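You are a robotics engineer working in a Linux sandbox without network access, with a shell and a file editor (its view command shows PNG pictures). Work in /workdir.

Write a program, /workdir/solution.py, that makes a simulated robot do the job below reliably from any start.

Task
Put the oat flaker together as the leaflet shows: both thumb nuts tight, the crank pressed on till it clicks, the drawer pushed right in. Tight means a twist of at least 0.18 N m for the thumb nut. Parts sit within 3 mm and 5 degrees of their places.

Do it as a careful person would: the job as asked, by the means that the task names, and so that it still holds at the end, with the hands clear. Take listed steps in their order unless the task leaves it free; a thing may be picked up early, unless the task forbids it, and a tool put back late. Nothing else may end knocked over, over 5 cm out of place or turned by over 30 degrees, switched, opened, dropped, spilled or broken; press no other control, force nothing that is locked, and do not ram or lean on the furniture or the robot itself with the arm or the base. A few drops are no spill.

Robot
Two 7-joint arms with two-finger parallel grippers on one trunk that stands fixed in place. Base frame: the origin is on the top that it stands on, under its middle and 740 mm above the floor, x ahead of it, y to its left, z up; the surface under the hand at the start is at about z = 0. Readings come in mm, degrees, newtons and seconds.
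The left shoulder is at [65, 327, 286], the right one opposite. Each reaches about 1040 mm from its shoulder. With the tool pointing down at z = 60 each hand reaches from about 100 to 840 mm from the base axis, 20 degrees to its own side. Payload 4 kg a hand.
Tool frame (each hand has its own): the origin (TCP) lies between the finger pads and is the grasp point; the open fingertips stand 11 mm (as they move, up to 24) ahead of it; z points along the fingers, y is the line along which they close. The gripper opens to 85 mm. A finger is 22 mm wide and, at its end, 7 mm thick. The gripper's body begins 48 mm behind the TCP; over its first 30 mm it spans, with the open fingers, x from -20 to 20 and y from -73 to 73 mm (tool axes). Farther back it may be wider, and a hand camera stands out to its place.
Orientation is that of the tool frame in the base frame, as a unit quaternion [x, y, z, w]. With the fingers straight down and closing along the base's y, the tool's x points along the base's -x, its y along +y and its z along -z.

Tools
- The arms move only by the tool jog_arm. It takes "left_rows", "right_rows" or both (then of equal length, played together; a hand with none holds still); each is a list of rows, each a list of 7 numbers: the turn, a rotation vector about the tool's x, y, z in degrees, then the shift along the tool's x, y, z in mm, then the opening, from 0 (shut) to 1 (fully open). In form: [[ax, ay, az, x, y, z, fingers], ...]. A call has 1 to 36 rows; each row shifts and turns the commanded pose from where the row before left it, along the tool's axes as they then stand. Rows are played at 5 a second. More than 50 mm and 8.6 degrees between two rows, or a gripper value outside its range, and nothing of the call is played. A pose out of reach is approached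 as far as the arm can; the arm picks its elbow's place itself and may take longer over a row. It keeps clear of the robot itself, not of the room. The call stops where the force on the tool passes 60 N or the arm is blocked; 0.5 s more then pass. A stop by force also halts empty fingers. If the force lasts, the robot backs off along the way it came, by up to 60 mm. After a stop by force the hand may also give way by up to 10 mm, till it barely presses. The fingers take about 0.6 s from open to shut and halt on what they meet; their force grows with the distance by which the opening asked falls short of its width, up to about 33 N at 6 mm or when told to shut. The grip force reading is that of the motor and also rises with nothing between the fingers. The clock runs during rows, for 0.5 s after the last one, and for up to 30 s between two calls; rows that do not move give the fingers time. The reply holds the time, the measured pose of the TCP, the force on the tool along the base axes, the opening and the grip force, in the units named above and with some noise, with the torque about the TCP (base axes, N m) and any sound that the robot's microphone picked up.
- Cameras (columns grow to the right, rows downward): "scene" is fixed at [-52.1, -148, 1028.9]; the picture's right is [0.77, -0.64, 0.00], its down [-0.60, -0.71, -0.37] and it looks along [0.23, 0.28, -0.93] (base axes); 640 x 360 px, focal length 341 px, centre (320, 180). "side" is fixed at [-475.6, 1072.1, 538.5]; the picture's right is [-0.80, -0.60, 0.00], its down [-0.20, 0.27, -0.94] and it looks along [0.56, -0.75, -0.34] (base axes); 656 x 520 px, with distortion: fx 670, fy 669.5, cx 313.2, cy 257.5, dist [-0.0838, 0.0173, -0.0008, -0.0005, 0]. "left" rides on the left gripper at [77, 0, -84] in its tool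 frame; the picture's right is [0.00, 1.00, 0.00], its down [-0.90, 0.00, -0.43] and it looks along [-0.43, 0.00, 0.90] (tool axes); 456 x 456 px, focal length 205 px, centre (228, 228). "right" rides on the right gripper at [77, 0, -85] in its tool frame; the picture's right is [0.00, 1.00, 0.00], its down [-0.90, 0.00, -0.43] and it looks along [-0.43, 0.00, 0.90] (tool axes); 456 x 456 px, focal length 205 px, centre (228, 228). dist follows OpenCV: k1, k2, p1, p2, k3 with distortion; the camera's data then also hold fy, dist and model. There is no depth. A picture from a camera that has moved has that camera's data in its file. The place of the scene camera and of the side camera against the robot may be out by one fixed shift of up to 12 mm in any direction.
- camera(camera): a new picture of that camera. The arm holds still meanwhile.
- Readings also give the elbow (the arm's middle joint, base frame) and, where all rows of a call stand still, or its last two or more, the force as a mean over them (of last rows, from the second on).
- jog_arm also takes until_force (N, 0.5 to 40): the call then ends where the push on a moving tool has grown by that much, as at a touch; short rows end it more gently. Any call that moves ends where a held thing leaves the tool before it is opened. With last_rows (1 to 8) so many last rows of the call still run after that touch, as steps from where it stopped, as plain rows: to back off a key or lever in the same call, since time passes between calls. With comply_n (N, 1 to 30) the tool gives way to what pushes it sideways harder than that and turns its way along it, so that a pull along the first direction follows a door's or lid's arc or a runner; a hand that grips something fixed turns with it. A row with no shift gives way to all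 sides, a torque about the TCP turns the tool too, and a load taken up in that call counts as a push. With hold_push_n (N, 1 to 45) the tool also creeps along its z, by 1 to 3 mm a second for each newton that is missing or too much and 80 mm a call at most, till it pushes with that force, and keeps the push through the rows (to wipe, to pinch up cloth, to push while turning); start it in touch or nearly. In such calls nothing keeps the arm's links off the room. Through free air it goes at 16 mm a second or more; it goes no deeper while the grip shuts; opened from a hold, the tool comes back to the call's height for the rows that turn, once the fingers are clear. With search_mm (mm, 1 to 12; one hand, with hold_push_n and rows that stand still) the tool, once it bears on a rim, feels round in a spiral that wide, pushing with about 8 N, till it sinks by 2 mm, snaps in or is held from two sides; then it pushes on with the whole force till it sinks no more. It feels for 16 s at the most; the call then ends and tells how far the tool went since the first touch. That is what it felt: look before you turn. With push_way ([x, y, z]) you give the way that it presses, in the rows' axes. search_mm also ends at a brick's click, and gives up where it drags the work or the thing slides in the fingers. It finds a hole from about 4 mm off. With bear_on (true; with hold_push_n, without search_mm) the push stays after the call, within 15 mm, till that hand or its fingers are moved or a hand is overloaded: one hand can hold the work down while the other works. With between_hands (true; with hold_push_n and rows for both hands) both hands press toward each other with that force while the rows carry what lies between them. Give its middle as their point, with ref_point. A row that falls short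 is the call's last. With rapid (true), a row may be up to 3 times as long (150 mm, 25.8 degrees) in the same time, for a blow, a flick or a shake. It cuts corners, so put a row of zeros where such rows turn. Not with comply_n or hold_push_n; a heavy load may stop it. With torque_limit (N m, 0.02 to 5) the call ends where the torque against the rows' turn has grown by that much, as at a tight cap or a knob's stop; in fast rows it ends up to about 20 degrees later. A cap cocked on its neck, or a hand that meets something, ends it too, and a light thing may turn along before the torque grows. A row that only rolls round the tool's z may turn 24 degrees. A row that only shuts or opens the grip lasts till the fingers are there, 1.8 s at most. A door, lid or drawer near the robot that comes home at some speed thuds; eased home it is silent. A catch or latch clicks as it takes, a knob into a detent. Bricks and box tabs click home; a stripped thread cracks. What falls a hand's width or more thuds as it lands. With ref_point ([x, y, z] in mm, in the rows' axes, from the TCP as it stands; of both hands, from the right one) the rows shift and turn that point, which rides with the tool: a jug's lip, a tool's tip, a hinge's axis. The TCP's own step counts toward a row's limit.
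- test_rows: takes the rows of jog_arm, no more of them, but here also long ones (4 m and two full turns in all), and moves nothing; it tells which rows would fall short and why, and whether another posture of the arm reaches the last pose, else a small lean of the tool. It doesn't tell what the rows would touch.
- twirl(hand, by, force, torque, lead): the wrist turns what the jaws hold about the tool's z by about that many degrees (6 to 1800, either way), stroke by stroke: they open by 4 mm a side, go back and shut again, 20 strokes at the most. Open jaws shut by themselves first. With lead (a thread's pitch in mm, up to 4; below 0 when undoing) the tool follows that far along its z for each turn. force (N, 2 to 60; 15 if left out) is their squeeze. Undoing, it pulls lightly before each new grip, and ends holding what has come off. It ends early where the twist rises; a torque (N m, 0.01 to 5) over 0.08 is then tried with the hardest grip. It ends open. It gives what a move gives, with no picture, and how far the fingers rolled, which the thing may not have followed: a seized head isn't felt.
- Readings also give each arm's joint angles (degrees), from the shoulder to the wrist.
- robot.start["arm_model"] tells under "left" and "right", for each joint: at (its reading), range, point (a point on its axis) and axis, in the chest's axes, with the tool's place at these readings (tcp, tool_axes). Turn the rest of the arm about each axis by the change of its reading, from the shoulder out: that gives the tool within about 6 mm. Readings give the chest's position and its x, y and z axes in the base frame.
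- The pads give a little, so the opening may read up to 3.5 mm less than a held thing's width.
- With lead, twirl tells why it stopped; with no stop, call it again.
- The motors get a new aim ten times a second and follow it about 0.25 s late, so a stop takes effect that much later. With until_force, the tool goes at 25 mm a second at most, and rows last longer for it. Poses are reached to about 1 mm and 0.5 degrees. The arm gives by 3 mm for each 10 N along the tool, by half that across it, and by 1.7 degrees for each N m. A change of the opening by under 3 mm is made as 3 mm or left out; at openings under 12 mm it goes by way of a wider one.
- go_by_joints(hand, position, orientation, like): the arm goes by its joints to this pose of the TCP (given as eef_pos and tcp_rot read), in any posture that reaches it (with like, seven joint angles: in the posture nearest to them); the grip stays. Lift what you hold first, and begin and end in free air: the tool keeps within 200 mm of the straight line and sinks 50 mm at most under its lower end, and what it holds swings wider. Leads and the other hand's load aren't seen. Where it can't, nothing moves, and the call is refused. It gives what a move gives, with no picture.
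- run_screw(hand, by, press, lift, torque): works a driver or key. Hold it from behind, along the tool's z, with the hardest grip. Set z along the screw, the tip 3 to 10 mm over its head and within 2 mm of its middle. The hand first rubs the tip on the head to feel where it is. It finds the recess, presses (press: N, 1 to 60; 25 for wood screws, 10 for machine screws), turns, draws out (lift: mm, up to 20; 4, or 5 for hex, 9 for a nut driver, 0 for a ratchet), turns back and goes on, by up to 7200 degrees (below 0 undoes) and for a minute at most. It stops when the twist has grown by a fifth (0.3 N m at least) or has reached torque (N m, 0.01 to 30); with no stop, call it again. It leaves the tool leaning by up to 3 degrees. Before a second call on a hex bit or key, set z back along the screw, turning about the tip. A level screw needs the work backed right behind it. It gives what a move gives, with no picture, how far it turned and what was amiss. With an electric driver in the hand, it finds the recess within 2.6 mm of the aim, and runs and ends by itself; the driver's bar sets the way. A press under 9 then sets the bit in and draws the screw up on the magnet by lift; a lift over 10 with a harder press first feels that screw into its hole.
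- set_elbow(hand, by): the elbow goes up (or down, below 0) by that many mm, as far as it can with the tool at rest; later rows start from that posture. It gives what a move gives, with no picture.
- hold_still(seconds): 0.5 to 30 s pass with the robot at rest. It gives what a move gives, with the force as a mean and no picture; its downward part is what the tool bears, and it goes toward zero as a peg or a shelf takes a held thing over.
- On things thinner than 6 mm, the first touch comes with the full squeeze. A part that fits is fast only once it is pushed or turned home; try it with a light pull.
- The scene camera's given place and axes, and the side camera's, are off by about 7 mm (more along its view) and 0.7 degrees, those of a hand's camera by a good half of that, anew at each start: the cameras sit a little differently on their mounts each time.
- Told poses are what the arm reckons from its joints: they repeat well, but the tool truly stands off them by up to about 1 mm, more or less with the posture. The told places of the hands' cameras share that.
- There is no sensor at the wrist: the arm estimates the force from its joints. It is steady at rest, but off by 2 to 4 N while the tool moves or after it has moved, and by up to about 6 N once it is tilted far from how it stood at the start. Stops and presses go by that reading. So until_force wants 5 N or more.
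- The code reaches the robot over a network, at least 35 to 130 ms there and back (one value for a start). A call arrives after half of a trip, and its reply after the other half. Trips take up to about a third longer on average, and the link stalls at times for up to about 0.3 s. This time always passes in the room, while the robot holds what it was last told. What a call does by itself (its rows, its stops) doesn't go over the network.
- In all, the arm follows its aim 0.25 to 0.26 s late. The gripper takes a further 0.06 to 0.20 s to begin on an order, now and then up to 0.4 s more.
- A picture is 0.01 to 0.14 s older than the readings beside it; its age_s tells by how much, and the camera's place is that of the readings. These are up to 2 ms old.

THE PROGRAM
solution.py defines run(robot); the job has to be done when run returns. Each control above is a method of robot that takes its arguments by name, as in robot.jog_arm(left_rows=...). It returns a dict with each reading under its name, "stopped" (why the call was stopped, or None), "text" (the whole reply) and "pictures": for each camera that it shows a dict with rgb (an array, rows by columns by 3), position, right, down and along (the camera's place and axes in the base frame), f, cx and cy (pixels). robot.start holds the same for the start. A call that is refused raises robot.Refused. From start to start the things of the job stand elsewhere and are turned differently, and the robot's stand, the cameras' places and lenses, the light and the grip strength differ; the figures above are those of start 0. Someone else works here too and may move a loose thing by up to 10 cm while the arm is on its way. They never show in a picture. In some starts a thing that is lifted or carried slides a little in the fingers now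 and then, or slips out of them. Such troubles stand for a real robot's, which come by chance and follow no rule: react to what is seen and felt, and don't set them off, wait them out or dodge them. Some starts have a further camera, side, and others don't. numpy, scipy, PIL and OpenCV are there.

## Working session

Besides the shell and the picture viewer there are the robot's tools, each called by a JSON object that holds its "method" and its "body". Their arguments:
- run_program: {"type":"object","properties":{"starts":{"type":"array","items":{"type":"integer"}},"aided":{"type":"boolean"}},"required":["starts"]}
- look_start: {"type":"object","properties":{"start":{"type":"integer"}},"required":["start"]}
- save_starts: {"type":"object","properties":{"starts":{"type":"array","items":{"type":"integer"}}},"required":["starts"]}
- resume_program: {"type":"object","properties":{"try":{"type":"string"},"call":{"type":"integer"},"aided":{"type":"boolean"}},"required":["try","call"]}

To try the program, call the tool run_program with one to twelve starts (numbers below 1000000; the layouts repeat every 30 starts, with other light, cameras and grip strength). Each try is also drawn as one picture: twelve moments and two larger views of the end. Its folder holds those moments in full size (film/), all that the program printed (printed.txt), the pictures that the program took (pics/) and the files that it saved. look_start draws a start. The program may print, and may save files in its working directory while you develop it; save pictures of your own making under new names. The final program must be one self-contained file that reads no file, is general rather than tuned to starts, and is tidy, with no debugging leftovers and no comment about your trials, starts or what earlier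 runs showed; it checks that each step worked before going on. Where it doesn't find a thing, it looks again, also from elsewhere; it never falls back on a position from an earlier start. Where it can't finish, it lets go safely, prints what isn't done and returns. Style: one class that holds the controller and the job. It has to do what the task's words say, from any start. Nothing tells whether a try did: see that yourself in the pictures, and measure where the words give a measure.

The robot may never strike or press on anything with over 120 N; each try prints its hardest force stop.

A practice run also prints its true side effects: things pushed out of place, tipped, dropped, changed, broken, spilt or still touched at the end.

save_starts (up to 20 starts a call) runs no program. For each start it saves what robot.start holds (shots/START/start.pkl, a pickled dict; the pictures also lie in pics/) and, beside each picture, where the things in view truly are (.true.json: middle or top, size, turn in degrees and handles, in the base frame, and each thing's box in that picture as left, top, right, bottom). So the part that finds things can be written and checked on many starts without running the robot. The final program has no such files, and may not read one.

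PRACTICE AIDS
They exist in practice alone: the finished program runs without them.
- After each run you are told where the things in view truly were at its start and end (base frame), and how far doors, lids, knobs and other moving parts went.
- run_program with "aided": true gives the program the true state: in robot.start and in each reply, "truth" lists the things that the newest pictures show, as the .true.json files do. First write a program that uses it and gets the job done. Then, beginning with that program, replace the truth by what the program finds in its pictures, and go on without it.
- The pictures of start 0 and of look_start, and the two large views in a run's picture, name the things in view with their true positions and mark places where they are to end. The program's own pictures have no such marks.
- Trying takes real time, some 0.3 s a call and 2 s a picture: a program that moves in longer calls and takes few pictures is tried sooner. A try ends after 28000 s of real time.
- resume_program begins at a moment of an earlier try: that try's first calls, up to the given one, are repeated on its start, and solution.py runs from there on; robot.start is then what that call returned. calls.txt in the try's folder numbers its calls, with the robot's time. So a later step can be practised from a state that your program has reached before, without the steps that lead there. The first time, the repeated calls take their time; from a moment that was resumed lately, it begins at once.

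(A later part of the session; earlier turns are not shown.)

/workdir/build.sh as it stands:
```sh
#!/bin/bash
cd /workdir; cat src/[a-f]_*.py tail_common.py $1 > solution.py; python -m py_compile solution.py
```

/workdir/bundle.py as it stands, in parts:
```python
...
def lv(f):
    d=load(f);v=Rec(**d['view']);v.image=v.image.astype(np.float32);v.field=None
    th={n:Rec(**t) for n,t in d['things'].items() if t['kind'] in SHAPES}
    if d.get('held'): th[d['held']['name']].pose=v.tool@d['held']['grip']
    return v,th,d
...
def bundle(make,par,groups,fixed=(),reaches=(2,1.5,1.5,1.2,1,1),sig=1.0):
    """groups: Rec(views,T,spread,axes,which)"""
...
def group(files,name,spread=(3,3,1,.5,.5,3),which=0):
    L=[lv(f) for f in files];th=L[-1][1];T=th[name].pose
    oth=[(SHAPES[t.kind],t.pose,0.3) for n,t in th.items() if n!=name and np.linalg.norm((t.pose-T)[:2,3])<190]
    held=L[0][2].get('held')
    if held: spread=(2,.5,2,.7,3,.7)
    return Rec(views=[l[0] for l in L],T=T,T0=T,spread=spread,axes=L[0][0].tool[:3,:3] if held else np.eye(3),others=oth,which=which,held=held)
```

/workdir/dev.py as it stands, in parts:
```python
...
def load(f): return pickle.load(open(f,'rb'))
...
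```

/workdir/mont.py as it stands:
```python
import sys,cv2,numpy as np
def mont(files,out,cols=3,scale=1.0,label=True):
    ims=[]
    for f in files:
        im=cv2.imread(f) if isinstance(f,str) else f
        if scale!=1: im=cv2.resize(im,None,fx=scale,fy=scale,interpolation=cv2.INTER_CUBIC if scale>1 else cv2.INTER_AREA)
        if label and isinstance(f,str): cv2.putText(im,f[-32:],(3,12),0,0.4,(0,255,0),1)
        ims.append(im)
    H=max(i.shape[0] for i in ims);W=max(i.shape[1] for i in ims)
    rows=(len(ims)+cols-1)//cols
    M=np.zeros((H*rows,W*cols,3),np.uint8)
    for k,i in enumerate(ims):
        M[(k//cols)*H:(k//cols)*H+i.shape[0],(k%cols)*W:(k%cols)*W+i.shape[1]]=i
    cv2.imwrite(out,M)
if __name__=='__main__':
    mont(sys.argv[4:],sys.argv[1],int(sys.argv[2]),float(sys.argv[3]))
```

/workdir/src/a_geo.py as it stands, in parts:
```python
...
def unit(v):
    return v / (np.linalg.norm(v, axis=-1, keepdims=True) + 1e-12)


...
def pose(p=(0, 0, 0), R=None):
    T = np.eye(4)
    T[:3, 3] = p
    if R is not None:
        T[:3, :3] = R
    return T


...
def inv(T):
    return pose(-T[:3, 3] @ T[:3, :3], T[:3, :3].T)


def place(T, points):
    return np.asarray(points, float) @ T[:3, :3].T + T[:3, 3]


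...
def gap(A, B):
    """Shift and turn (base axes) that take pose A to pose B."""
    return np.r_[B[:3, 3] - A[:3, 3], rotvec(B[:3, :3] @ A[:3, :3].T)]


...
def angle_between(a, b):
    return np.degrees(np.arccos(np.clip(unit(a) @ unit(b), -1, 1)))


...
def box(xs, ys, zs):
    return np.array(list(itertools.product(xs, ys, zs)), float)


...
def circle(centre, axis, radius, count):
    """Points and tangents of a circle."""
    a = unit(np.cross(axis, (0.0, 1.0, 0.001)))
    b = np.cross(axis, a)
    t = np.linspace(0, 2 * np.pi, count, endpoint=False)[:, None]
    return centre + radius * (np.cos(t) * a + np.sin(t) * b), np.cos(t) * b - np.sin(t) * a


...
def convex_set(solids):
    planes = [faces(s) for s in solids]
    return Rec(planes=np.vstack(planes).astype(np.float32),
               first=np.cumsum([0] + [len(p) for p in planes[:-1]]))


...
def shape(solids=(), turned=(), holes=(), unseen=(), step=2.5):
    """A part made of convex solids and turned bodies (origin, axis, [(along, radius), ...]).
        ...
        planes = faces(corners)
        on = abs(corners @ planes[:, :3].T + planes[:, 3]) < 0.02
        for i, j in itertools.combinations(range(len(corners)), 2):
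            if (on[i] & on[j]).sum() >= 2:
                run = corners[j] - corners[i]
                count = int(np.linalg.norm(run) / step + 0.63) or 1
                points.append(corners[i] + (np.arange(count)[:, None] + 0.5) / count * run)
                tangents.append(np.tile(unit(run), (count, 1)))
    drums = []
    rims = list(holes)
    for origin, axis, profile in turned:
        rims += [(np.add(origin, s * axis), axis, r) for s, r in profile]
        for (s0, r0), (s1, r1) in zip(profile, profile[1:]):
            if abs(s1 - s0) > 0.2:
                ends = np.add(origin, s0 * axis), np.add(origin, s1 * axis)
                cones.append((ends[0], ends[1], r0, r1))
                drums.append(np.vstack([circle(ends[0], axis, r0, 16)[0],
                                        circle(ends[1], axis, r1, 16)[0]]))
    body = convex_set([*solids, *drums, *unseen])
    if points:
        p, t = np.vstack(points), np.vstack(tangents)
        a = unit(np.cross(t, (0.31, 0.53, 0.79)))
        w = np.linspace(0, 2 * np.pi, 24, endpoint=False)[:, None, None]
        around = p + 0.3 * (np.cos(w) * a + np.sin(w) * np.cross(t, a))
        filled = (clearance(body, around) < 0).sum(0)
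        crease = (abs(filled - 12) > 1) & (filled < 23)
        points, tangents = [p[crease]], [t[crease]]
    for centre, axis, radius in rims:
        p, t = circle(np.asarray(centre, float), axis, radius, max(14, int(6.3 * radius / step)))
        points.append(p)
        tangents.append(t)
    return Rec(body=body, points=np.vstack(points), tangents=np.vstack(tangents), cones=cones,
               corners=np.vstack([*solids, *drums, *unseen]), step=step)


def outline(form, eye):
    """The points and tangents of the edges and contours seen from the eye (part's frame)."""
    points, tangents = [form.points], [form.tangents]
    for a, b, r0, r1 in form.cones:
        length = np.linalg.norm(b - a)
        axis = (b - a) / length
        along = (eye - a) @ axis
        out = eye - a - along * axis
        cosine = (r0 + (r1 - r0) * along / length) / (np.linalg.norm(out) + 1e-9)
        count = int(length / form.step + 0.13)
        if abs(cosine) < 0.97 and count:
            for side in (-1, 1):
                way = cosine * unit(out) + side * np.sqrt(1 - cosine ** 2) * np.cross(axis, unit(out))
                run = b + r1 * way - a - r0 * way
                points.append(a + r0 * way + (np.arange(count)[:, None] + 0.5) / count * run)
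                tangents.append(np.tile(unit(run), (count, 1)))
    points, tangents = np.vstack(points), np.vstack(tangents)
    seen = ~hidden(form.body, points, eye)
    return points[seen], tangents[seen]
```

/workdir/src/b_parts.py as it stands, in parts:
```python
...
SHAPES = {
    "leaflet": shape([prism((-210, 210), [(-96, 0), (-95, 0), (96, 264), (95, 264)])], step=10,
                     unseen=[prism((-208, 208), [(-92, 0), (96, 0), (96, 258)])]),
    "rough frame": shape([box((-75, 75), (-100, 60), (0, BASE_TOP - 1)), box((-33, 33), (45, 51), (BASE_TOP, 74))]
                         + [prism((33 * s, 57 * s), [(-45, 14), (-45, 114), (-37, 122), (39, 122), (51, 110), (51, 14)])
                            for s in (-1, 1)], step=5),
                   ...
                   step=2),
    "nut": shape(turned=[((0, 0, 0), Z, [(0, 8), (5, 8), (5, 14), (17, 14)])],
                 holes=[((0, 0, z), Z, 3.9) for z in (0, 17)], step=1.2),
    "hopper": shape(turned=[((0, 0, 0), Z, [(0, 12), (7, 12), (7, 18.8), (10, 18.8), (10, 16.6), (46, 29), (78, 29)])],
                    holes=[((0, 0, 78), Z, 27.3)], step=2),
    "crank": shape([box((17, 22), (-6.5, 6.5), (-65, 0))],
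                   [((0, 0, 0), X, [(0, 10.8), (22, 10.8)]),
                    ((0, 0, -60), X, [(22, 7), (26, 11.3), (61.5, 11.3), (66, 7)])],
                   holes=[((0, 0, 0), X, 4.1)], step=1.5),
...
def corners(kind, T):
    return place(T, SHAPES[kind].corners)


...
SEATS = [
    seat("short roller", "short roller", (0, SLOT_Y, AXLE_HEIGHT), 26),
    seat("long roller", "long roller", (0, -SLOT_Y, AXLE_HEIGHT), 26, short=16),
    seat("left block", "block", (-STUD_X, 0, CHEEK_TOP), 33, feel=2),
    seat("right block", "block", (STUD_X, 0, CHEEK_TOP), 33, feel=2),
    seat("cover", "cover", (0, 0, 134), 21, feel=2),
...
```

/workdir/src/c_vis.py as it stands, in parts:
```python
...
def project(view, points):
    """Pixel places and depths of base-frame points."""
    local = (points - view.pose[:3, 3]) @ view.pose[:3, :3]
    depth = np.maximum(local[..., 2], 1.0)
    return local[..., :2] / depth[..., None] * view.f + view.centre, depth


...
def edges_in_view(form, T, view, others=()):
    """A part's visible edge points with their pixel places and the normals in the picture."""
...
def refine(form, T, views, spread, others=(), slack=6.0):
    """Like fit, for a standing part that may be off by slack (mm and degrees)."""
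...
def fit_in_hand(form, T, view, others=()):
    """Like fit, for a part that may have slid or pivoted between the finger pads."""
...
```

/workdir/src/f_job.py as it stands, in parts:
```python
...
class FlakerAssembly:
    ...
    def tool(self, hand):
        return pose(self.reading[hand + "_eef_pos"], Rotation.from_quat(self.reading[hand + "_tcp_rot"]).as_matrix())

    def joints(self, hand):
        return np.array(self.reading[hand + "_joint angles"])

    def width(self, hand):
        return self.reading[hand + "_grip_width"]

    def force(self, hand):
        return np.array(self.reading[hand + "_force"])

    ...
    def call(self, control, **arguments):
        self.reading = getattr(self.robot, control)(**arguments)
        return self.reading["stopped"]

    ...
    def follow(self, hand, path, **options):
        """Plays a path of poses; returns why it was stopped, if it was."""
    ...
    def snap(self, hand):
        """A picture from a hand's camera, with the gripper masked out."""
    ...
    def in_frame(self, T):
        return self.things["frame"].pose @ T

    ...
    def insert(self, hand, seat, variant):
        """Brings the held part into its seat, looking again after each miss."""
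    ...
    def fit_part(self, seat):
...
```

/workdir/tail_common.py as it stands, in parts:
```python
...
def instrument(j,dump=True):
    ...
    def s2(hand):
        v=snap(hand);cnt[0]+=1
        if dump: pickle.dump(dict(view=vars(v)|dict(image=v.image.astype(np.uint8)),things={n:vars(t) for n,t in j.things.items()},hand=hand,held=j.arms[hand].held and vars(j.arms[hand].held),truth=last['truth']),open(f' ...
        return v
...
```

{"method": "run_program", "body": {"starts": [0,9], "aided": true}}

```text
start 0: the program ran to its end; ended at 241 s after 173 calls; force stops 0; side effects: none; picture: runs/018_start0/film.png
truly, at the start (base frame, mm): oat flaker frame middle [305.0, 166.0, 78.0], turned -93.0 degrees; short roller middle [282.0, 444.0, 28.0], turned 7.0 degrees; long roller middle [224.0, 422.0, 28.0], turned 7.0 degrees; bearing block middle [170.0, 311.0, 23.0], turned -108.0 degrees; bearing block middle [243.0, 20.0, 15.0], turned -47.0 degrees; roller cover middle [163.0, 418.0, 21.0], turned -83.0 degrees; oat hopper middle [409.0, -3.0, 39.0], turned -139.0 degrees; oat drawer middle [194.0, -264.0, 31.0], turned 173.0 degrees; thumb nut middle [202.0, -154.0, 17.0], turned -97.0 degrees; thumb nut middle [261.0, -161.0, 17.0], turned -97.0 degrees; flaker crank middle [294.0, -279.0, 19.0], turned -102.0 degrees; oat flaker leaflet middle [523.0, 330.0, 133.0], turned -82.0 degrees; hopper board middle [253.0, -236.0, 9.0], turned -97.0 degrees; roller board middle [228.0, 391.0, 16.0], turned -83.0 degrees
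truly, at the end (base frame, mm): oat flaker frame middle [305.0, 166.0, 78.0], turned -93.0 degrees; short roller middle [282.0, 444.0, 28.0], turned 7.0 degrees; long roller middle [224.0, 422.0, 28.0], turned 7.0 degrees; bearing block middle [170.0, 311.0, 23.0], turned -108.0 degrees; bearing block middle [243.0, 20.0, 15.0], turned -47.0 degrees; roller cover middle [163.0, 418.0, 21.0], turned -83.0 degrees; oat hopper middle [409.0, -3.0, 39.0], turned -139.0 degrees; oat drawer middle [194.0, -264.0, 31.0], turned 173.0 degrees; thumb nut middle [202.0, -154.0, 17.0], turned -97.0 degrees; thumb nut middle [261.0, -161.0, 17.0], turned -97.0 degrees; flaker crank middle [294.0, -279.0, 19.0], turned -102.0 degrees; hopper board middle [253.0, -236.0, 9.0], turned -97.0 degrees; wooden cat bed middle [228.0, -301.0, -338.0], turned -87.0 degrees
truly, parts that move: arepa press lid turns from 0 (shut) to 110 (open) degrees: 110 at the start, 110 to 110 on the way, 110 at the end
  ODD POSTURE [ 151.2   -4.5  133.2  124.2  -11.1   49.6 -101. ] [ 19.49   4.18   0.   122.97 -15.52  49.68 -99.74]
  gbj left False [ 151.2   -4.5  133.2  124.2  -11.1   49.6 -101. ] [ 19.49   4.18   0.   122.97 -15.52  49.68 -99.74]
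left camera [-1.17  0.48 -0.68 -0.05 -0.02 -0.27] frame [324.76 164.82  -0.1 ] 0.6178384180379637 6
right camera [ 0.93  1.14 -3.72 -0.07  0.01 -0.1 ] frame [324.09 164.59  -0.46] 0.6005932634341788 6
  ODD POSTURE [  3.   36.6 -77.5 139.5  55.3  53.5   8.2] [ 57.96  13.36  -0.   140.96  14.92  28.83  58.75]
  gbj right False [  3.   36.6 -77.5 139.5  55.3  53.5   8.2] [ 57.96  13.36  -0.   140.96  14.92  28.83  58.75]
  ODD POSTURE [ 67.7 -36.2  68.1  88.2  34.2 104.   75.3] [-48.63   2.55   0.    86.84  -0.    90.6  118.63]
  gbj right False [ 67.7 -36.2  68.1  88.2  34.2 104.   75.3] [-48.63   2.55   0.    86.84  -0.    90.6  118.63]
  gbj left False [-34.6   2.1  14.9  87.3  -0.3  90.8 119.6] [ 81.41  33.34  13.41 115.6   53.45  37.93  54.48]
  ODD POSTURE [  91.2   41.3   28.7  128.8 -138.7   33.2  -39.1] [  46.25   43.55  -33.65  127.98  -29.03  -27.58 -133.74]
  gbj left False [  91.2   41.3   28.7  128.8 -138.7   33.2  -39.1] [  46.25   43.55  -33.65  127.98  -29.03  -27.58 -133.74]
{('left nut', 'right'): [13, 14, 15, 16], ('right nut', 'right'): [17, 18, 19, 20, 21], ('hopper', 'right'): [22, 23, 24, 25, 26, 27], ('crank', 'right'): [28, 29, 30, 31, 32, 33], ('drawer', 'right'): [34, 35, 36, 37, 38], ('hopper', 'left'): [39, 40, 41, 42, 43, 44], ('left nut', 'left'): [45, 46, 47, 48, 49, 50]}

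start 9: the program ran to its end; ended at 221 s after 159 calls; force stops 0; side effects: none; picture: runs/018_start9/film.png
truly, at the start (base frame, mm): oat flaker frame middle [305.0, 98.0, 78.0], turned -102.0 degrees; short roller middle [362.0, 394.0, 28.0], turned -4.0 degrees; long roller middle [301.0, 383.0, 28.0], turned -3.0 degrees; bearing block middle [248.0, 277.0, 23.0], turned -94.0 degrees; bearing block middle [438.0, 195.0, 15.0], turned -176.0 degrees; roller cover middle [240.0, 391.0, 21.0], turned -94.0 degrees; oat hopper middle [437.0, -125.0, 39.0], turned -6.0 degrees; oat drawer middle [228.0, -337.0, 31.0], turned 179.0 degrees; thumb nut middle [224.0, -227.0, 17.0], turned -91.0 degrees; thumb nut middle [284.0, -228.0, 17.0], turned -91.0 degrees; flaker crank middle [329.0, -341.0, 19.0], turned -96.0 degrees; oat flaker leaflet middle [586.0, 210.0, 133.0], turned -93.0 degrees; roller board middle [300.0, 352.0, 16.0], turned -94.0 degrees; hopper board middle [283.0, -303.0, 9.0], turned -91.0 degrees
truly, at the end (base frame, mm): oat flaker frame middle [305.0, 98.0, 78.0], turned -102.0 degrees; short roller middle [362.0, 394.0, 28.0], turned -4.0 degrees; long roller middle [301.0, 383.0, 28.0], turned -3.0 degrees; bearing block middle [248.0, 277.0, 23.0], turned -94.0 degrees; bearing block middle [438.0, 195.0, 15.0], turned -176.0 degrees; roller cover middle [240.0, 391.0, 21.0], turned -94.0 degrees; oat hopper middle [437.0, -125.0, 39.0], turned -6.0 degrees; oat drawer middle [228.0, -337.0, 31.0], turned 179.0 degrees; thumb nut middle [224.0, -227.0, 17.0], turned -91.0 degrees; thumb nut middle [284.0, -228.0, 17.0], turned -91.0 degrees; flaker crank middle [329.0, -341.0, 19.0], turned -96.0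 degrees; hopper board middle [283.0, -303.0, 9.0], turned -91.0 degrees
truly, parts that move: arepa press lid turns from 0 (shut) to 110 (open) degrees: 110 at the start, 110 to 110 on the way, 110 at the end
left camera [ 0.84  3.61  9.78 -0.01  0.   -0.1 ] frame [325.29  94.23  -0.32] 0.6766707037499772 6
right camera [ 0.04 -1.01 -3.05 -0.16  0.09 -0.26] frame [324.46  94.02  -0.32] 0.6497939244207784 6
  ODD POSTURE [ -88.   -46.7 -120.   134.6   -5.9   44.7   63. ] [ 54.54  32.23  -0.   135.83  29.56  52.59   8.69]
  gbj right False [ -88.   -46.7 -120.   134.6   -5.9   44.7   63. ] [ 54.54  32.23  -0.   135.83  29.56  52.59   8.69]
  gbj left False [-38.    2.1  11.6  87.4  -0.6  90.4 119.6] [79.52 44.1  10.66 90.19 41.29 48.66 69.22]
  ODD POSTURE [  84.4   43.4   19.6  114.2 -130.6   22.   -47.7] [  56.01   44.5   -21.64  113.6   -27.8   -15.06 -137.44]
  gbj left False [  84.4   43.4   19.6  114.2 -130.6   22.   -47.7] [  56.01   44.5   -21.64  113.6   -27.8   -15.06 -137.44]
{('left nut', 'right'): [13, 14, 15], ('right nut', 'right'): [16, 17, 18, 19, 20], ('hopper', 'right'): [21, 22, 23, 24, 25, 26, 27], ('crank', 'right'): [28, 29, 30, 31, 32, 33], ('drawer', 'right'): [34, 35, 36, 37, 38, 39], ('hopper', 'left'): [40, 41, 42, 43], ('left nut', 'left'): [44, 45, 46, 47, 48]}
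```

```bash
cd /workdir && cat > crop.py <<'E'
# crop.py name size out files... : crops round a thing, upright, raw on top and overlay below
from bundle import *
def crops(name,files,size=230,form=None,T=None,pad=1.15):
    top,bot=[],[]
    for f in files:
        v,th,d=lv(f);t=th[name];P=t.pose if T is None else T
        uv=project(v,corners(t.kind,P))[0];c=(uv.max(0)+uv.min(0))/2;r=np.ptp(uv,axis=0).max()/2*pad+4;k=size/2/r
        M=np.array([[-k,0,size/2+k*c[0]],[0,-k,size/2+k*c[1]]])
        im=cv2.warpAffine(v.image,M,(size,size),flags=cv2.INTER_CUBIC);im=np.clip(im*190/np.percentile(im,97),0,255).astype(np.uint8)[:,:,::-1].copy()
        top.append(im.copy())
        for u in edges_in_view(form or SHAPES[t.kind],P,v)[1]: cv2.circle(im,tuple(int(round(x*8)) for x in M@np.r_[u,1]),7,(0,255,0),-1,cv2.LINE_AA,3)
        bot.append(im)
    return np.vstack([np.hstack(top),np.hstack(bot)])
E
python - <<'E'
from crop import *
F=lambda r,l:[f'runs/018_start{r}/v{i:03d}.pkl' for i in l]
a=crops('left nut',F(0,[45,46,47,48,49,50]));b=crops('hopper',F(0,[39,40,41,42,43,44]))
cv2.imwrite('tmp/a.png',np.vstack([a,b]))
E
```

```text
(no output)
```

View /workdir/tmp/a.png

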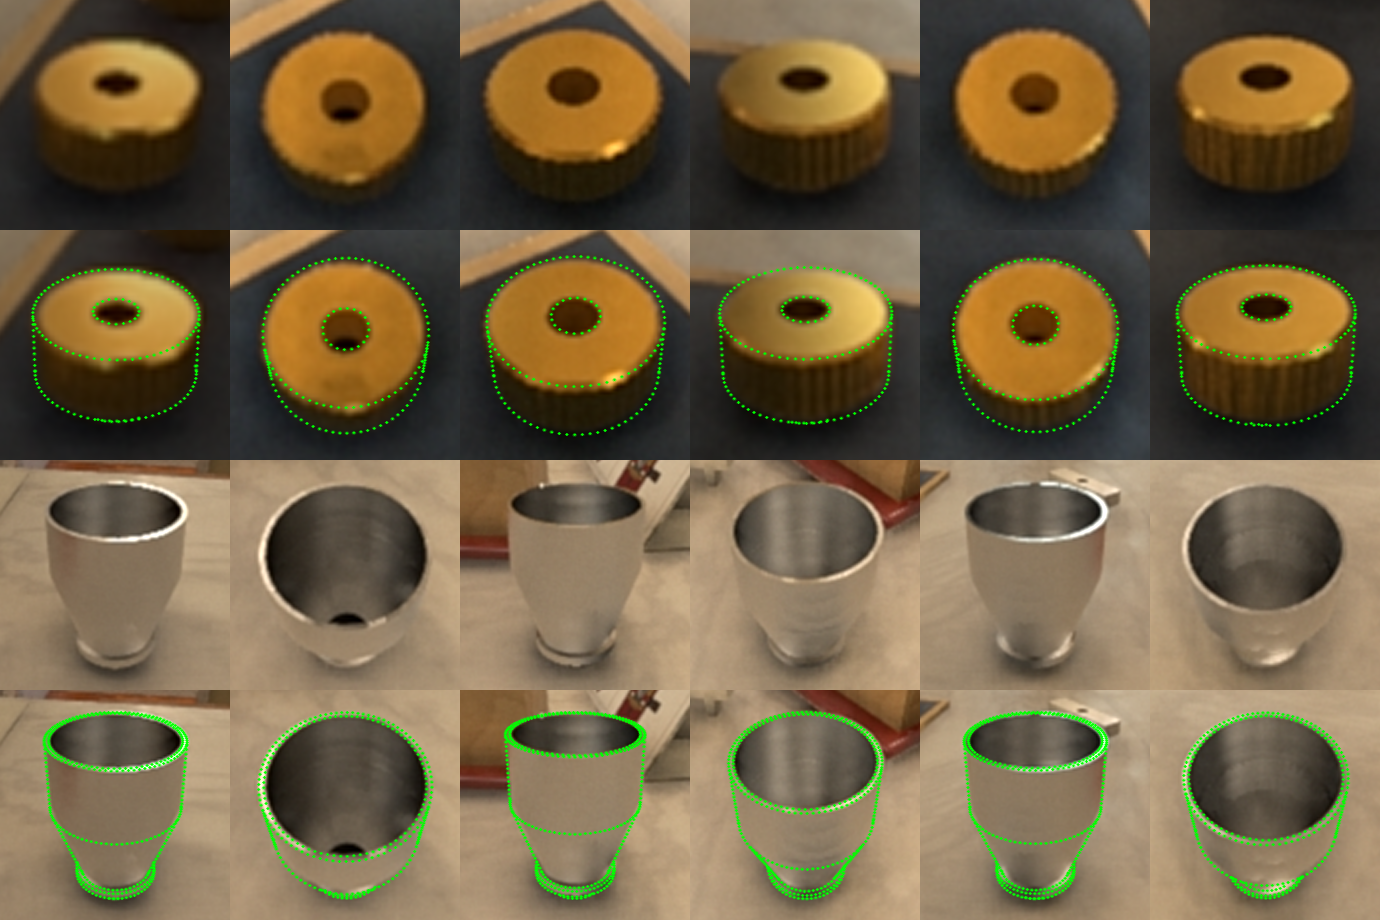

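```bash
cd /workdir && cat > tmp/fitnut.py <<'E'
import sys;sys.path.insert(0,'/workdir')
from crop import *
F=lambda r,l:[f'runs/018_start{r}/v{i:03d}.pkl' for i in l]
def G(name,sets): return [group(F(r,l),name,(3,3,0.3,.1,.1,.01)) for r,l in sets]
def groups(): return G('left nut',[(0,range(45,51)),(0,range(13,17)),(9,range(13,16)),(9,range(44,49))])+G('right nut',[(0,range(17,22)),(9,range(16,21))])
def mk1(which,rt,rb,b,h,hole): return shape(turned=[((0,0,0),Z,[(0,8),(b,8),(b,rb),(h,rt)])],holes=[((0,0,h),Z,hole)],step=1.2)
g=groups()
p=bundle(mk1,dict(rt=13.4,rb=13.6,b=5.5,h=17,hole=3.9),g)
for x in g: print(gap(x.T0,x.T))
def mk2(which,rt,r,c,b,h,hole): return shape(turned=[((0,0,0),Z,[(0,8),(b-1,8),(b-1,r-1),(b,r),(h-c,r),(h,rt)])],holes=[((0,0,h),Z,hole)],step=1.2)
g=groups()
p=bundle(mk2,dict(rt=12.8,r=13.8,c=1.2,b=6.5,h=17,hole=3.9),g)
for x in g: print(gap(x.T0,x.T))
g=G('hopper',[(0,range(22,28)),(0,range(39,45)),(9,range(21,28)),(9,range(40,44))])
def mk3(which,ro,ri,h,knee,rk,rn,f1,f0,rf): return shape(turned=[((0,0,0),Z,[(0,12),(f0,12),(f0,rf),(f1,rf),(f1,rn),(knee,rk),(h,ro)])],holes=[((0,0,h),Z,ri)],step=2)
p=bundle(mk3,dict(ro=29,ri=27,h=78,knee=46,rk=29,rn=15,f1=10,f0=7,rf=18.8),g)
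for x in g: print(gap(x.T0,x.T))
E
python tmp/fitnut.py; python - <<'E'
import sys;sys.path.insert(0,'/workdir')
from crop import *
F=lambda r,l:[f'/workdir/runs/018_start{r}/v{i:03d}.pkl' for i in l]
a=crops('crank',F(9,range(28,34)));b=crops('drawer',F(9,range(34,40)))
cv2.imwrite('/workdir/tmp/a.png',np.vstack([a,b]))
E
```

```text
{'rt': '13.42+-0.03', 'rb': '13.58+-0.08', 'b': '5.22+-0.15', 'h': '16.78+-0.10', 'hole': '3.90+-0.06'} score [0.7  0.66 0.68 0.64 0.64 0.68] 0.667
[-0.11 -0.3   0.04 -0.15 -0.19 -0.  ]
[-0.93 -0.14  0.12 -0.05  0.11  0.  ]
[-0.01 -0.29 -0.13 -0.07  0.23 -0.  ]
[ 0.68 -0.34  0.24 -0.08 -0.13  0.  ]
[-0.32 -0.07  0.04  0.04  0.1  -0.  ]
[ 0.13  0.01 -0.    0.11  0.13 -0.  ]
{'rt': '13.35+-0.03', 'r': '13.83+-0.04', 'c': '1.27+-0.07', 'b': '5.58+-0.12', 'h': '16.88+-0.11', 'hole': '3.92+-0.07'} score [0.71 0.65 0.65 0.7  0.66 0.69] 0.675
[-0.18 -0.28 -0.03 -0.1  -0.02 -0.  ]
[-0.99 -0.25  0.02 -0.14  0.13  0.  ]
[ 0.06 -0.31 -0.2  -0.16  0.17  0.  ]
[ 0.63 -0.33  0.17  0.08  0.08  0.  ]
[-0.39 -0.05 -0.05 -0.08  0.26  0.  ]
[ 0.11 -0.05 -0.08 -0.11  0.3   0.  ]
{'ro': '29.07+-0.05', 'ri': '27.05+-0.04', 'h': '77.71+-0.14', 'knee': '46.72+-0.37', 'rk': '28.56+-0.12', 'rn': '15.83+-0.21', 'f1': '11.24+-0.27', 'f0': '7.34+-0.26', 'rf': '18.81+-0.13'} score [0.47 0.58 0.56 0.65] 0.563
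[-0.27 -0.08  0.11 -0.08  0.17 -0.  ]
[ 0.08 -0.    0.33  0.01  0.18  0.  ]
[-0.28 -0.03  0.11 -0.19  0.01  0.  ]
[ 0.08  0.02  0.51 -0.1  -0.09 -0.  ]
```

View /workdir/tmp/a.png

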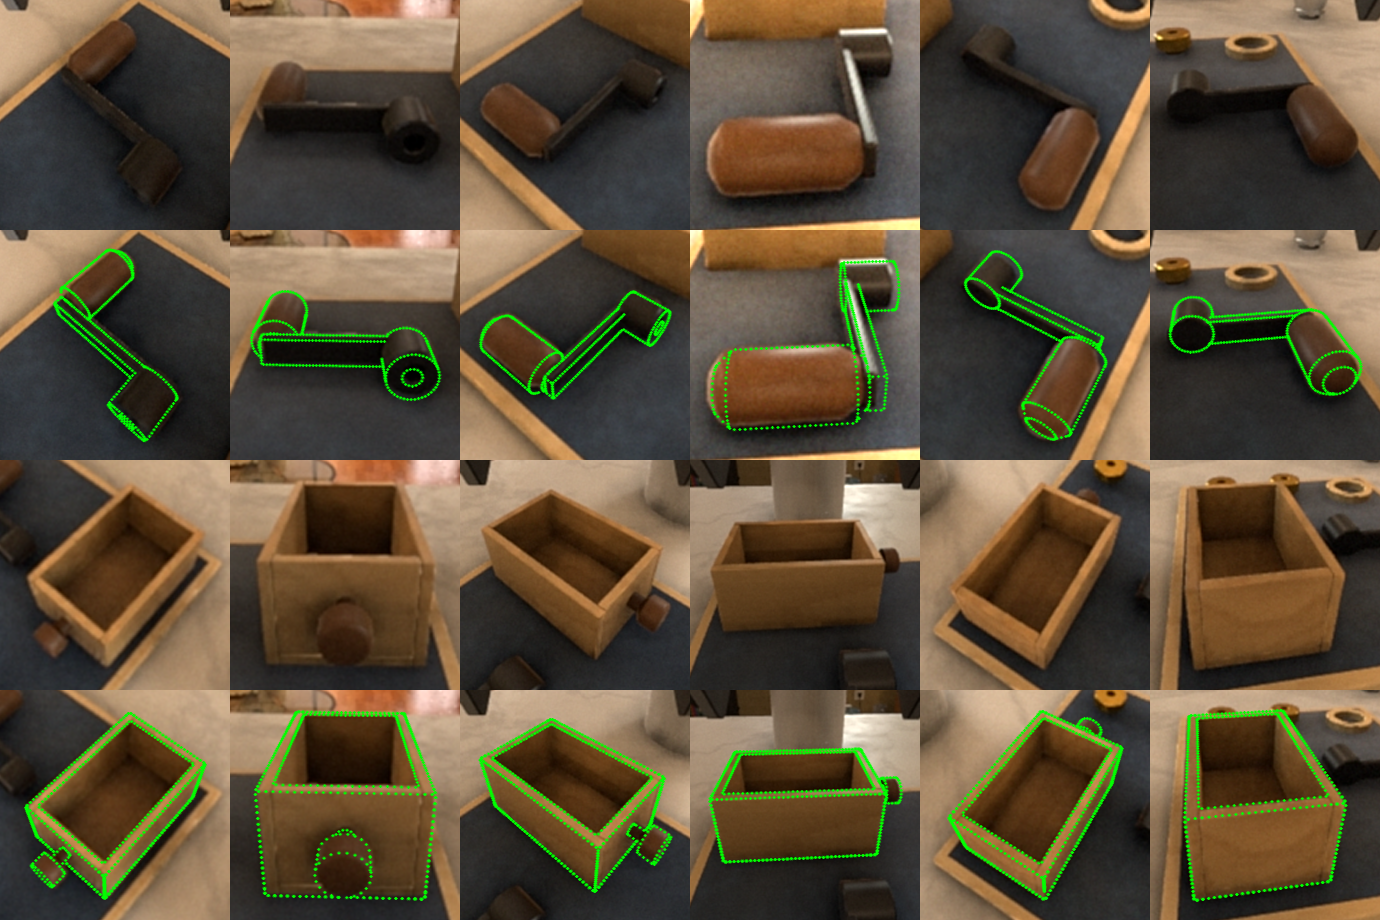

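```bash
cd /workdir && python - <<'E'
p='src/a_geo.py';s=open(p).read()
old=s[s.index("    drums = []\n"):s.index("    body = convex_set([*solids")]
new='''    drums, bends = [], []
    rims = list(holes)
    for origin, axis, profile in turned:
        slopes = unit(np.diff([(profile[0][0], 0), *profile, (profile[-1][0], 0)], axis=0))
        for (s, r), before, after in zip(profile, slopes, slopes[1:]):
            centre = np.add(origin, s * axis)
            if before @ after < 0.62:
                rims.append((centre, axis, r))
            else:
                p, t = circle(centre, axis, r, int(6.3 * r / step))
                bends.append((p, t, *(along * unit(p - centre) - out * axis for along, out in (before, after))))
        for (s0, r0), (s1, r1) in zip(profile, profile[1:]):
            if abs(s1 - s0) > 0.2:
                ends = np.add(origin, s0 * axis), np.add(origin, s1 * axis)
                cones.append((ends[0], ends[1], r0, r1))
                drums.append(np.vstack([circle(ends[0], axis, r0, 16)[0],
                                        circle(ends[1], axis, r1, 16)[0]]))
'''
s=s.replace(old,new)
s=s.replace("tangents=np.vstack(tangents), cones=cones,\n","tangents=np.vstack(tangents), cones=cones, bends=bends,\n")
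s=s.replace('''    for a, b, r0, r1 in form.cones:
        length''','''    for p, t, one_side, other_side in form.bends:
        contour = ((eye - p) * one_side).sum(1) * ((eye - p) * other_side).sum(1) < 0
        points.append(p[contour])
        tangents.append(t[contour])
    for a, b, r0, r1 in form.cones:
        length''')
open(p,'w').write(s)
E
cat > tmp/fitnut.py <<'E'
import sys;sys.path.insert(0,'/workdir')
from crop import *
F=lambda r,l:[f'runs/018_start{r}/v{i:03d}.pkl' for i in l]
def G(name,sets,sp=(3,3,0.3,.1,.1,.01)): return [group(F(r,l),name,sp) for r,l in sets]
def groups(): return G('left nut',[(0,range(45,51)),(0,range(13,17)),(9,range(13,16)),(9,range(44,49))])+G('right nut',[(0,range(17,22)),(9,range(16,21))])
def mk2(which,rt,r,c,b,h,hole): return shape(turned=[((0,0,0),Z,[(0,8),(b-.8,8),(b-.8,r-.8),(b,r),(h-c,r),(h,rt)])],holes=[((0,0,h),Z,hole)],step=1.2)
g=groups()
p=bundle(mk2,dict(rt=13.3,r=13.8,c=1.3,b=5.8,h=17,hole=3.9),g)
g=G('hopper',[(0,range(22,28)),(0,range(39,45)),(9,range(21,28)),(9,range(40,44))])
def mk3(which,ro,ri,h,knee,rk,rn,f1,f0,rf): return shape(turned=[((0,0,0),Z,[(0,12),(f0,12),(f0,rf),(f1,rf),(f1,rn),(knee,rk),(h,ro)])],holes=[((0,0,h),Z,ri)],step=2)
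p=bundle(mk3,dict(ro=29,ri=27,h=78,knee=46.7,rk=28.6,rn=15.8,f1=11,f0=7.3,rf=18.8),g)
g=G('crank',[(0,range(28,34)),(9,range(28,34))],(3,3,0.5,1,1,3))
for x in g: x.T=refine(SHAPES['crank'],x.T,x.views,x.spread,x.others).pose;print(gap(x.T0,x.T))
def mk4(which,rh,L,x0,w,end,R,h0,h1,h2,h3,r0,r1,r2,hole): return shape([box((x0,22),(-w,w),(-end,0))],[((0,0,0),X,[(0,rh),(L,rh)]),((0,0,-R),X,[(h0,r0),(h1,r1),(h2,r1),(h3,r2)])],holes=[((0,0,0),X,hole)],step=1.5)
p=bundle(mk4,dict(rh=10.8,L=22,x0=17,w=6.5,end=65,R=60,h0=22,h1=26,h2=61.5,h3=66,r0=7,r1=11.3,r2=7,hole=4.1),g)
for x in g: print(gap(x.T0,x.T),x.T[:3,3],x.T[2,:3])
cv2.imwrite('tmp/a.png',np.vstack([crops('crank',F(r,range(28,34)),form=mk4(0,**p),T=x.T) for r,x in zip((0,9),g)]))
E
python tmp/fitnut.py
```

```text
{'rt': '13.40+-0.03', 'r': '13.71+-0.06', 'c': '1.35+-0.59', 'b': '5.46+-0.13', 'h': '16.79+-0.10', 'hole': '3.90+-0.08'} score [0.7  0.66 0.69 0.65 0.64 0.7 ] 0.673
{'ro': '29.07+-0.05', 'ri': '27.04+-0.04', 'h': '77.69+-0.14', 'knee': '47.79+-0.45', 'rk': '28.53+-0.12', 'rn': '16.33+-0.17', 'f1': '11.72+-0.24', 'f0': '7.51+-0.25', 'rf': '18.92+-0.12'} score [0.5  0.62 0.61 0.69] 0.608
[-2.38 -1.55  0.84  0.64  0.62  0.69]
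[-1.96 -2.56  0.53  0.27  0.51  0.69]
{'rh': '10.73+-0.11', 'L': '21.68+-0.23', 'x0': '17.23+-0.13', 'w': '6.38+-0.10', 'end': '65.11+-0.33', 'R': '59.91+-0.18', 'h0': '21.66+-0.27', 'h1': '26.92+-0.41', 'h2': '61.14+-0.37', 'h3': '65.55+-0.30', 'r0': '7.02+-0.32', 'r1': '11.11+-0.06', 'r2': '7.05+-0.53', 'hole': '4.19+-0.25'} score [0.5  0.52] 0.512
[-2.27 -1.45  0.99  0.73  0.77  0.58] [ 267.15 -242.67   19.99] [-0.01  1.    0.01]
[-1.54 -2.45  0.71  0.62  0.65  0.32] [ 299.07 -308.45   19.71] [-0.01  1.    0.01]
```

View /workdir/tmp/a.png

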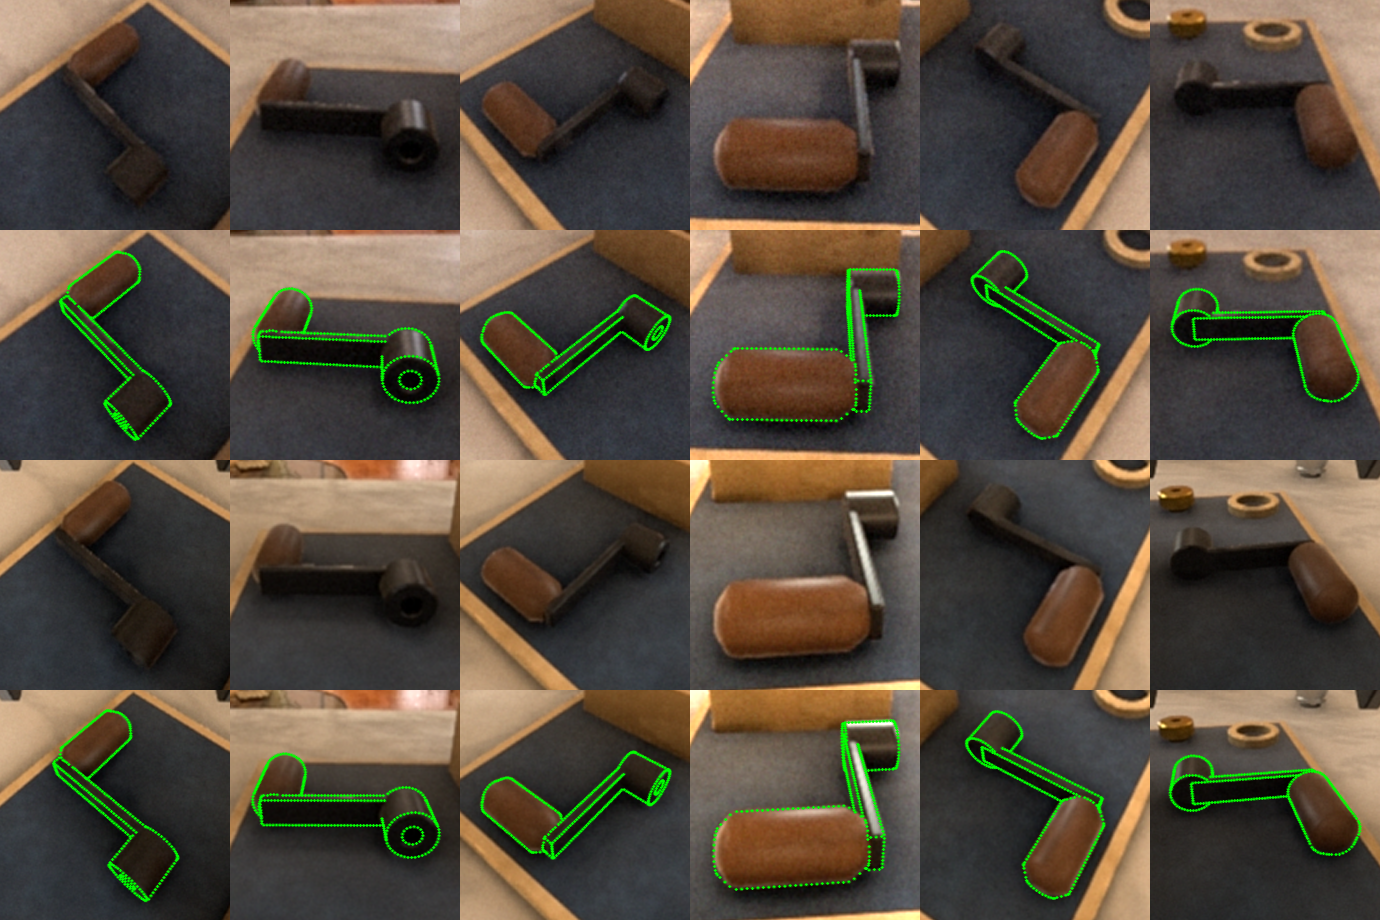

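```bash
cd /workdir && python - <<'E'
p='src/b_parts.py';s=open(p).read()
s=s.replace('''[(0, 8), (5, 8), (5, 14), (17, 14)])],
                 holes=[((0, 0, z), Z, 3.9) for z in (0, 17)], step=1.2)''','''[(0, 8), (5.2, 8), (5.2, 13.6), (16.8, 13.4)])],
                 holes=[((0, 0, z), Z, 3.9) for z in (0, 16.8)], step=1.2)''')
s=s.replace('''[(0, 12), (7, 12), (7, 18.8), (10, 18.8), (10, 16.6), (46, 29), (78, 29)])],
                    holes=[((0, 0, 78), Z, 27.3)], step=2)''','''[(0, 12), (7.4, 12), (7.4, 18.9), (11.4, 18.9), (11.4, 16.2),
                                            (47.5, 28.6), (77.7, 29.05)])],
                    holes=[((0, 0, 77.7), Z, 27.05)], step=2)''')
s=s.replace("[(22, 7), (26, 11.3), (61.5, 11.3), (66, 7)]","[(22, 7), (26.9, 11.1), (61.1, 11.1), (65.6, 7)]")
open(p,'w').write(s)
E
python - <<'E'
import sys;sys.path.insert(0,'/workdir')
from bundle import *
for f in (52,53):
    v,th,d=lv(f'/workdir/runs/017_start0/v0{f}.pkl')
    tr=[t for t in d['truth'] if t['name']=='thumb nut'];tr=max(tr,key=lambda t:t['centre'][2])
    oth=[(SHAPES[t.kind],t.pose,.3) for n,t in th.items() if n!='left nut' and t.kind in SHAPES]
    T=th['left nut'].pose
    r=fit_in_hand(SHAPES['nut'],T,v,oth);print(place(T,(0,0,8.7))-tr['centre'],place(r.pose,(0,0,8.7))-tr['centre'],r.score,(inv(v.tool)@r.pose)[:3,3],angle_between(r.pose[:3,2],Z),tr['tilt'])
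    T=r.pose
    r=fit_in_hand(SHAPES['nut'],T,v,oth);print(place(r.pose,(0,0,8.7))-tr['centre'],r.score,(inv(v.tool)@r.pose)[:3,3],angle_between(r.pose[:3,2],Z))
E
```

```text
[-0.71 -0.46 -0.87] [-0.88 -0.59 -1.17] 0.7062938462836724 [-0.45 -0.1  29.46] 3.5771039456567695 0
[-0.86 -0.52 -1.08] 0.7058785941338346 [-0.37 -0.12 29.36] 3.560887608283146
[-1.07 -2.44 -4.42] [0.31 0.49 0.61] 0.7364054104956076 [ 1.36 -0.02 28.15] 4.882948650383006 3
[0.37 0.73 0.93] 0.730572270219432 [ 1.66 -0.06 27.84] 5.188791789741269
```

```bash
cd /workdir && python - <<'E'
p='tail_common.py';s=open(p).read()
s=s.replace("truth=last['truth']),open","truth=last['truth'],clock=j.reading['clock'],fitted=list(j.fitted),mounts={h:a.mount for h,a in j.arms.items()},opening={h:a.opening for h,a in j.arms.items()}),open")
s+='''def restore(robot):
    import base64
    d=pickle.loads(base64.b64decode(STATE));j=FlakerAssembly(robot);j.things={n:Rec(**t) for n,t in d['things'].items()};j.fitted=d['fitted']
    for h,a in j.arms.items(): a.mount=d['mounts'][h];a.opening=d.get('opening',{}).get(h,j.width(h))
    if d['held']: j.arms[d['hand']].held=Rec(**d['held']);j.arms[d['hand']].opening=0
    instrument(j);j.last['truth']=robot.start.get('truth');return j
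'''
open(p,'w').write(s)
E
cat > state.py <<'E'
# state.py run view [nfitted] -> tmp/state.py (STATE literal) and prints the call to resume at
import sys,pickle,base64,glob
from dev import *
r=glob.glob(f'runs/{sys.argv[1]}*')[0];k=int(sys.argv[2]);d=pickle.load(open(f'{r}/v{k:03d}.pkl','rb'))
d.pop('view');d.pop('truth')
if 'mounts' not in d: d['mounts']=pickle.load(open(r+'/mounts.pkl','rb'))
if len(sys.argv)>3: d['fitted']=[s.name for s in SEATS[:int(sys.argv[3])]]
L=[l.split() for l in open(r+'/calls.txt') if l[0].isdigit()]
cams=[l for l in L if l[3]=='camera']
c=min(cams,key=lambda l:abs(float(l[1])-d['clock']-.1)) if 'clock' in d else cams[k-1]
n=int(c[0])-1
while [l for l in L if int(l[0])==n][0][3] in('camera','test_rows'): n-=1
open('tmp/state.py','w').write(f'STATE={base64.b64encode(pickle.dumps(d))!r}\n');print('resume',r,'call',n,d['fitted'],d['held'] and d['held']['name'])
E
python state.py 017_start0 49 5
cat > tmp/tail_nut.py <<'E'
def nut_truth(j):
    j.snap('left');return [(t['centre'],t['yaw'],t['tilt']) for t in j.last['truth'] if t['name'] in('thumb nut','oat flaker frame')]
def run(robot):
    j=restore(robot);s=SEATS[5]
    hand,variant=j.fit_part(s);arm=j.arms[hand]
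    print(j.tool(hand)[:3,3],j.in_frame(variant)[:3,3],nut_truth(j))
    j.follow(hand,[arm.aim]*6,hold_push_n=5);print('push',j.tool(hand)[:3,3],j.force(hand),j.reading['stopped'],nut_truth(j))
    for k in range(2):
        j.call('twirl',hand=hand,by=360,lead=1.25,torque=0.25)
        print(j.reading['stopped'],j.reading['text'].split('[0.0, 0.0, 1.0]]')[-1],j.tool(hand)[:3,3],j.joints(hand),j.reading['clock'],j.width(hand),nut_truth(j))
E
./build.sh "tmp/state.py tmp/tail_nut.py"
```

```text
resume runs/017_start0 call 200 ['short roller', 'long roller', 'left block', 'right block', 'cover'] None
```

{"method": "resume_program", "body": {"try": "017_start0", "call": 200, "aided": true}}

```text
start 0: the program ran to its end; ended at 413 s after 26 calls; force stops 0; side effects: none; picture: runs/019_start0/film.png
truly, at the start (base frame, mm): oat flaker frame middle [305.0, 166.0, 78.0], turned -93.0 degrees; short roller middle [282.0, 444.0, 28.0], turned 7.0 degrees; long roller middle [224.0, 422.0, 28.0], turned 7.0 degrees; bearing block middle [170.0, 311.0, 23.0], turned -108.0 degrees; bearing block middle [243.0, 20.0, 15.0], turned -47.0 degrees; roller cover middle [163.0, 418.0, 21.0], turned -83.0 degrees; oat hopper middle [409.0, -3.0, 39.0], turned -139.0 degrees; oat drawer middle [194.0, -264.0, 31.0], turned 173.0 degrees; thumb nut middle [202.0, -154.0, 17.0], turned -97.0 degrees; thumb nut middle [261.0, -161.0, 17.0], turned -97.0 degrees; flaker crank middle [294.0, -279.0, 19.0], turned -102.0 degrees; oat flaker leaflet middle [523.0, 330.0, 133.0], turned -82.0 degrees; hopper board middle [253.0, -236.0, 9.0], turned -97.0 degrees; roller board middle [228.0, 391.0, 16.0], turned -83.0 degrees
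truly, at the end (base frame, mm): oat flaker frame middle [305.0, 166.0, 78.0], turned -93.0 degrees; short roller middle [344.0, 163.0, 100.0], turned -3.0 degrees; long roller middle [306.0, 151.0, 100.0], turned -3.0 degrees; bearing block middle [328.0, 206.0, 119.0], turned -93.0 degrees; bearing block middle [323.0, 122.0, 119.0], turned -93.0 degrees; roller cover middle [325.0, 166.0, 137.0], turned -93.0 degrees; oat hopper middle [409.0, -3.0, 39.0], turned -139.0 degrees; oat drawer middle [194.0, -264.0, 31.0], turned 173.0 degrees; thumb nut middle [327.0, 207.0, 153.0], turned 3.0 degrees; thumb nut middle [261.0, -161.0, 17.0], turned -97.0 degrees; flaker crank middle [294.0, -279.0, 19.0], turned -102.0 degrees; oat flaker leaflet middle [523.0, 330.0, 133.0], turned -82.0 degrees; roller board middle [228.0, 391.0, 16.0], turned -83.0 degrees
== plan left nut left cost 1.6 lean 0 z [-0.  0. -1.]
  lying left nut [-0.02  0.01  1.4   0.17  0.15 -6.01] 0.63 286 [v2] err [ 0.  -0.   1.4] tilt 0.2/0
picked left nut left lean 0 width 27.2 33.0 [ 67.1  45.4 -10.4  93.6  11.3  41.8 -60.8]
  held [ 0.38 -0.32  1.23  0.03  2.2  -0.  ] 0.78 88 [v3] err [-0.4  0.3  1. ] tilt 1.9/0
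  frame [-0.91 -0.1  -0.09  0.07  0.05  0.05] 0.76 320
  held [ 0.25  0.18 -0.29 -0.05 -0.1   0.  ] 0.83 87 [v4] err [-0.  -0.2  1. ] tilt 0.2/2
  frame [-0.07  0.37  0.17  0.06  0.09 -0.02] 0.73 317
  insert left 8.0 off [ 0.54  0.46  8.01 -0.13 -0.02  0.2 ] [-0.8 -0.8  0.5] True []
[327.3 207.5 179.3] [326.48 206.55 140.27] [([305.0, 166.0, 78.0], -93.0, 0), ([327.0, 207.0, 156.0], 3.0, 0), ([261.0, -161.0, 17.0], -97.0, 0)]
push [327.3 207.5 179.3] [-0.4  2.2  5.5] None [([305.0, 166.0, 78.0], -93.0, 0), ([327.0, 207.0, 156.0], 3.0, 0), ([261.0, -161.0, 17.0], -97.0, 0)]
None 
fingers rolled: 360.0
strokes: 3 [327.4 207.2 177.9] [ 13.2   9.4 -11.1 123.8   0.5  47.2  77.7] 378.6 41.2 [([305.0, 166.0, 78.0], -93.0, 0), ([327.0, 207.0, 155.0], 3.0, 0), ([261.0, -161.0, 17.0], -97.0, 0)]
None 
fingers rolled: 360.0
strokes: 4 [327.6 207.6 177.4] [-30.9  21.4 -68.  122.9  24.2  50.9  51.3] 413.0 41.2 [([305.0, 166.0, 78.0], -93.0, 0), ([327.0, 207.0, 153.0], 3.0, 0), ([261.0, -161.0, 17.0], -97.0, 0)]
```

```bash
cd /workdir && tail -3 runs/019_start0/calls.txt; cat > tmp/tail_nut2.py <<'E'
def nut_truth(j):
    j.snap('left');return [(t['centre'],t['yaw'],t['tilt']) for t in j.last['truth'] if t['name'] in('thumb nut','oat flaker frame')][:2]
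def run(robot):
    j=restore(robot);hand='left'
    for k in range(3):
        j.call('twirl',hand=hand,by=1800 if k==0 else 200,lead=1.25,torque=0.25)
        print(j.reading['stopped'],j.reading['text'].split('[0.0, 0.0, 1.0]]')[-1],j.tool(hand)[:3,3],j.joints(hand),j.reading['clock'],j.width(hand),j.reading['left_ft_torque'],nut_truth(j))
    print({k:v for k,v in j.reading.items() if not k.startswith(('left','right','chest','text','truth'))})
E
./build.sh "tmp/state.py tmp/tail_nut2.py"
```

```text
224 378.7 s camera
225 413.0 s twirl
226 413.1 s camera
```

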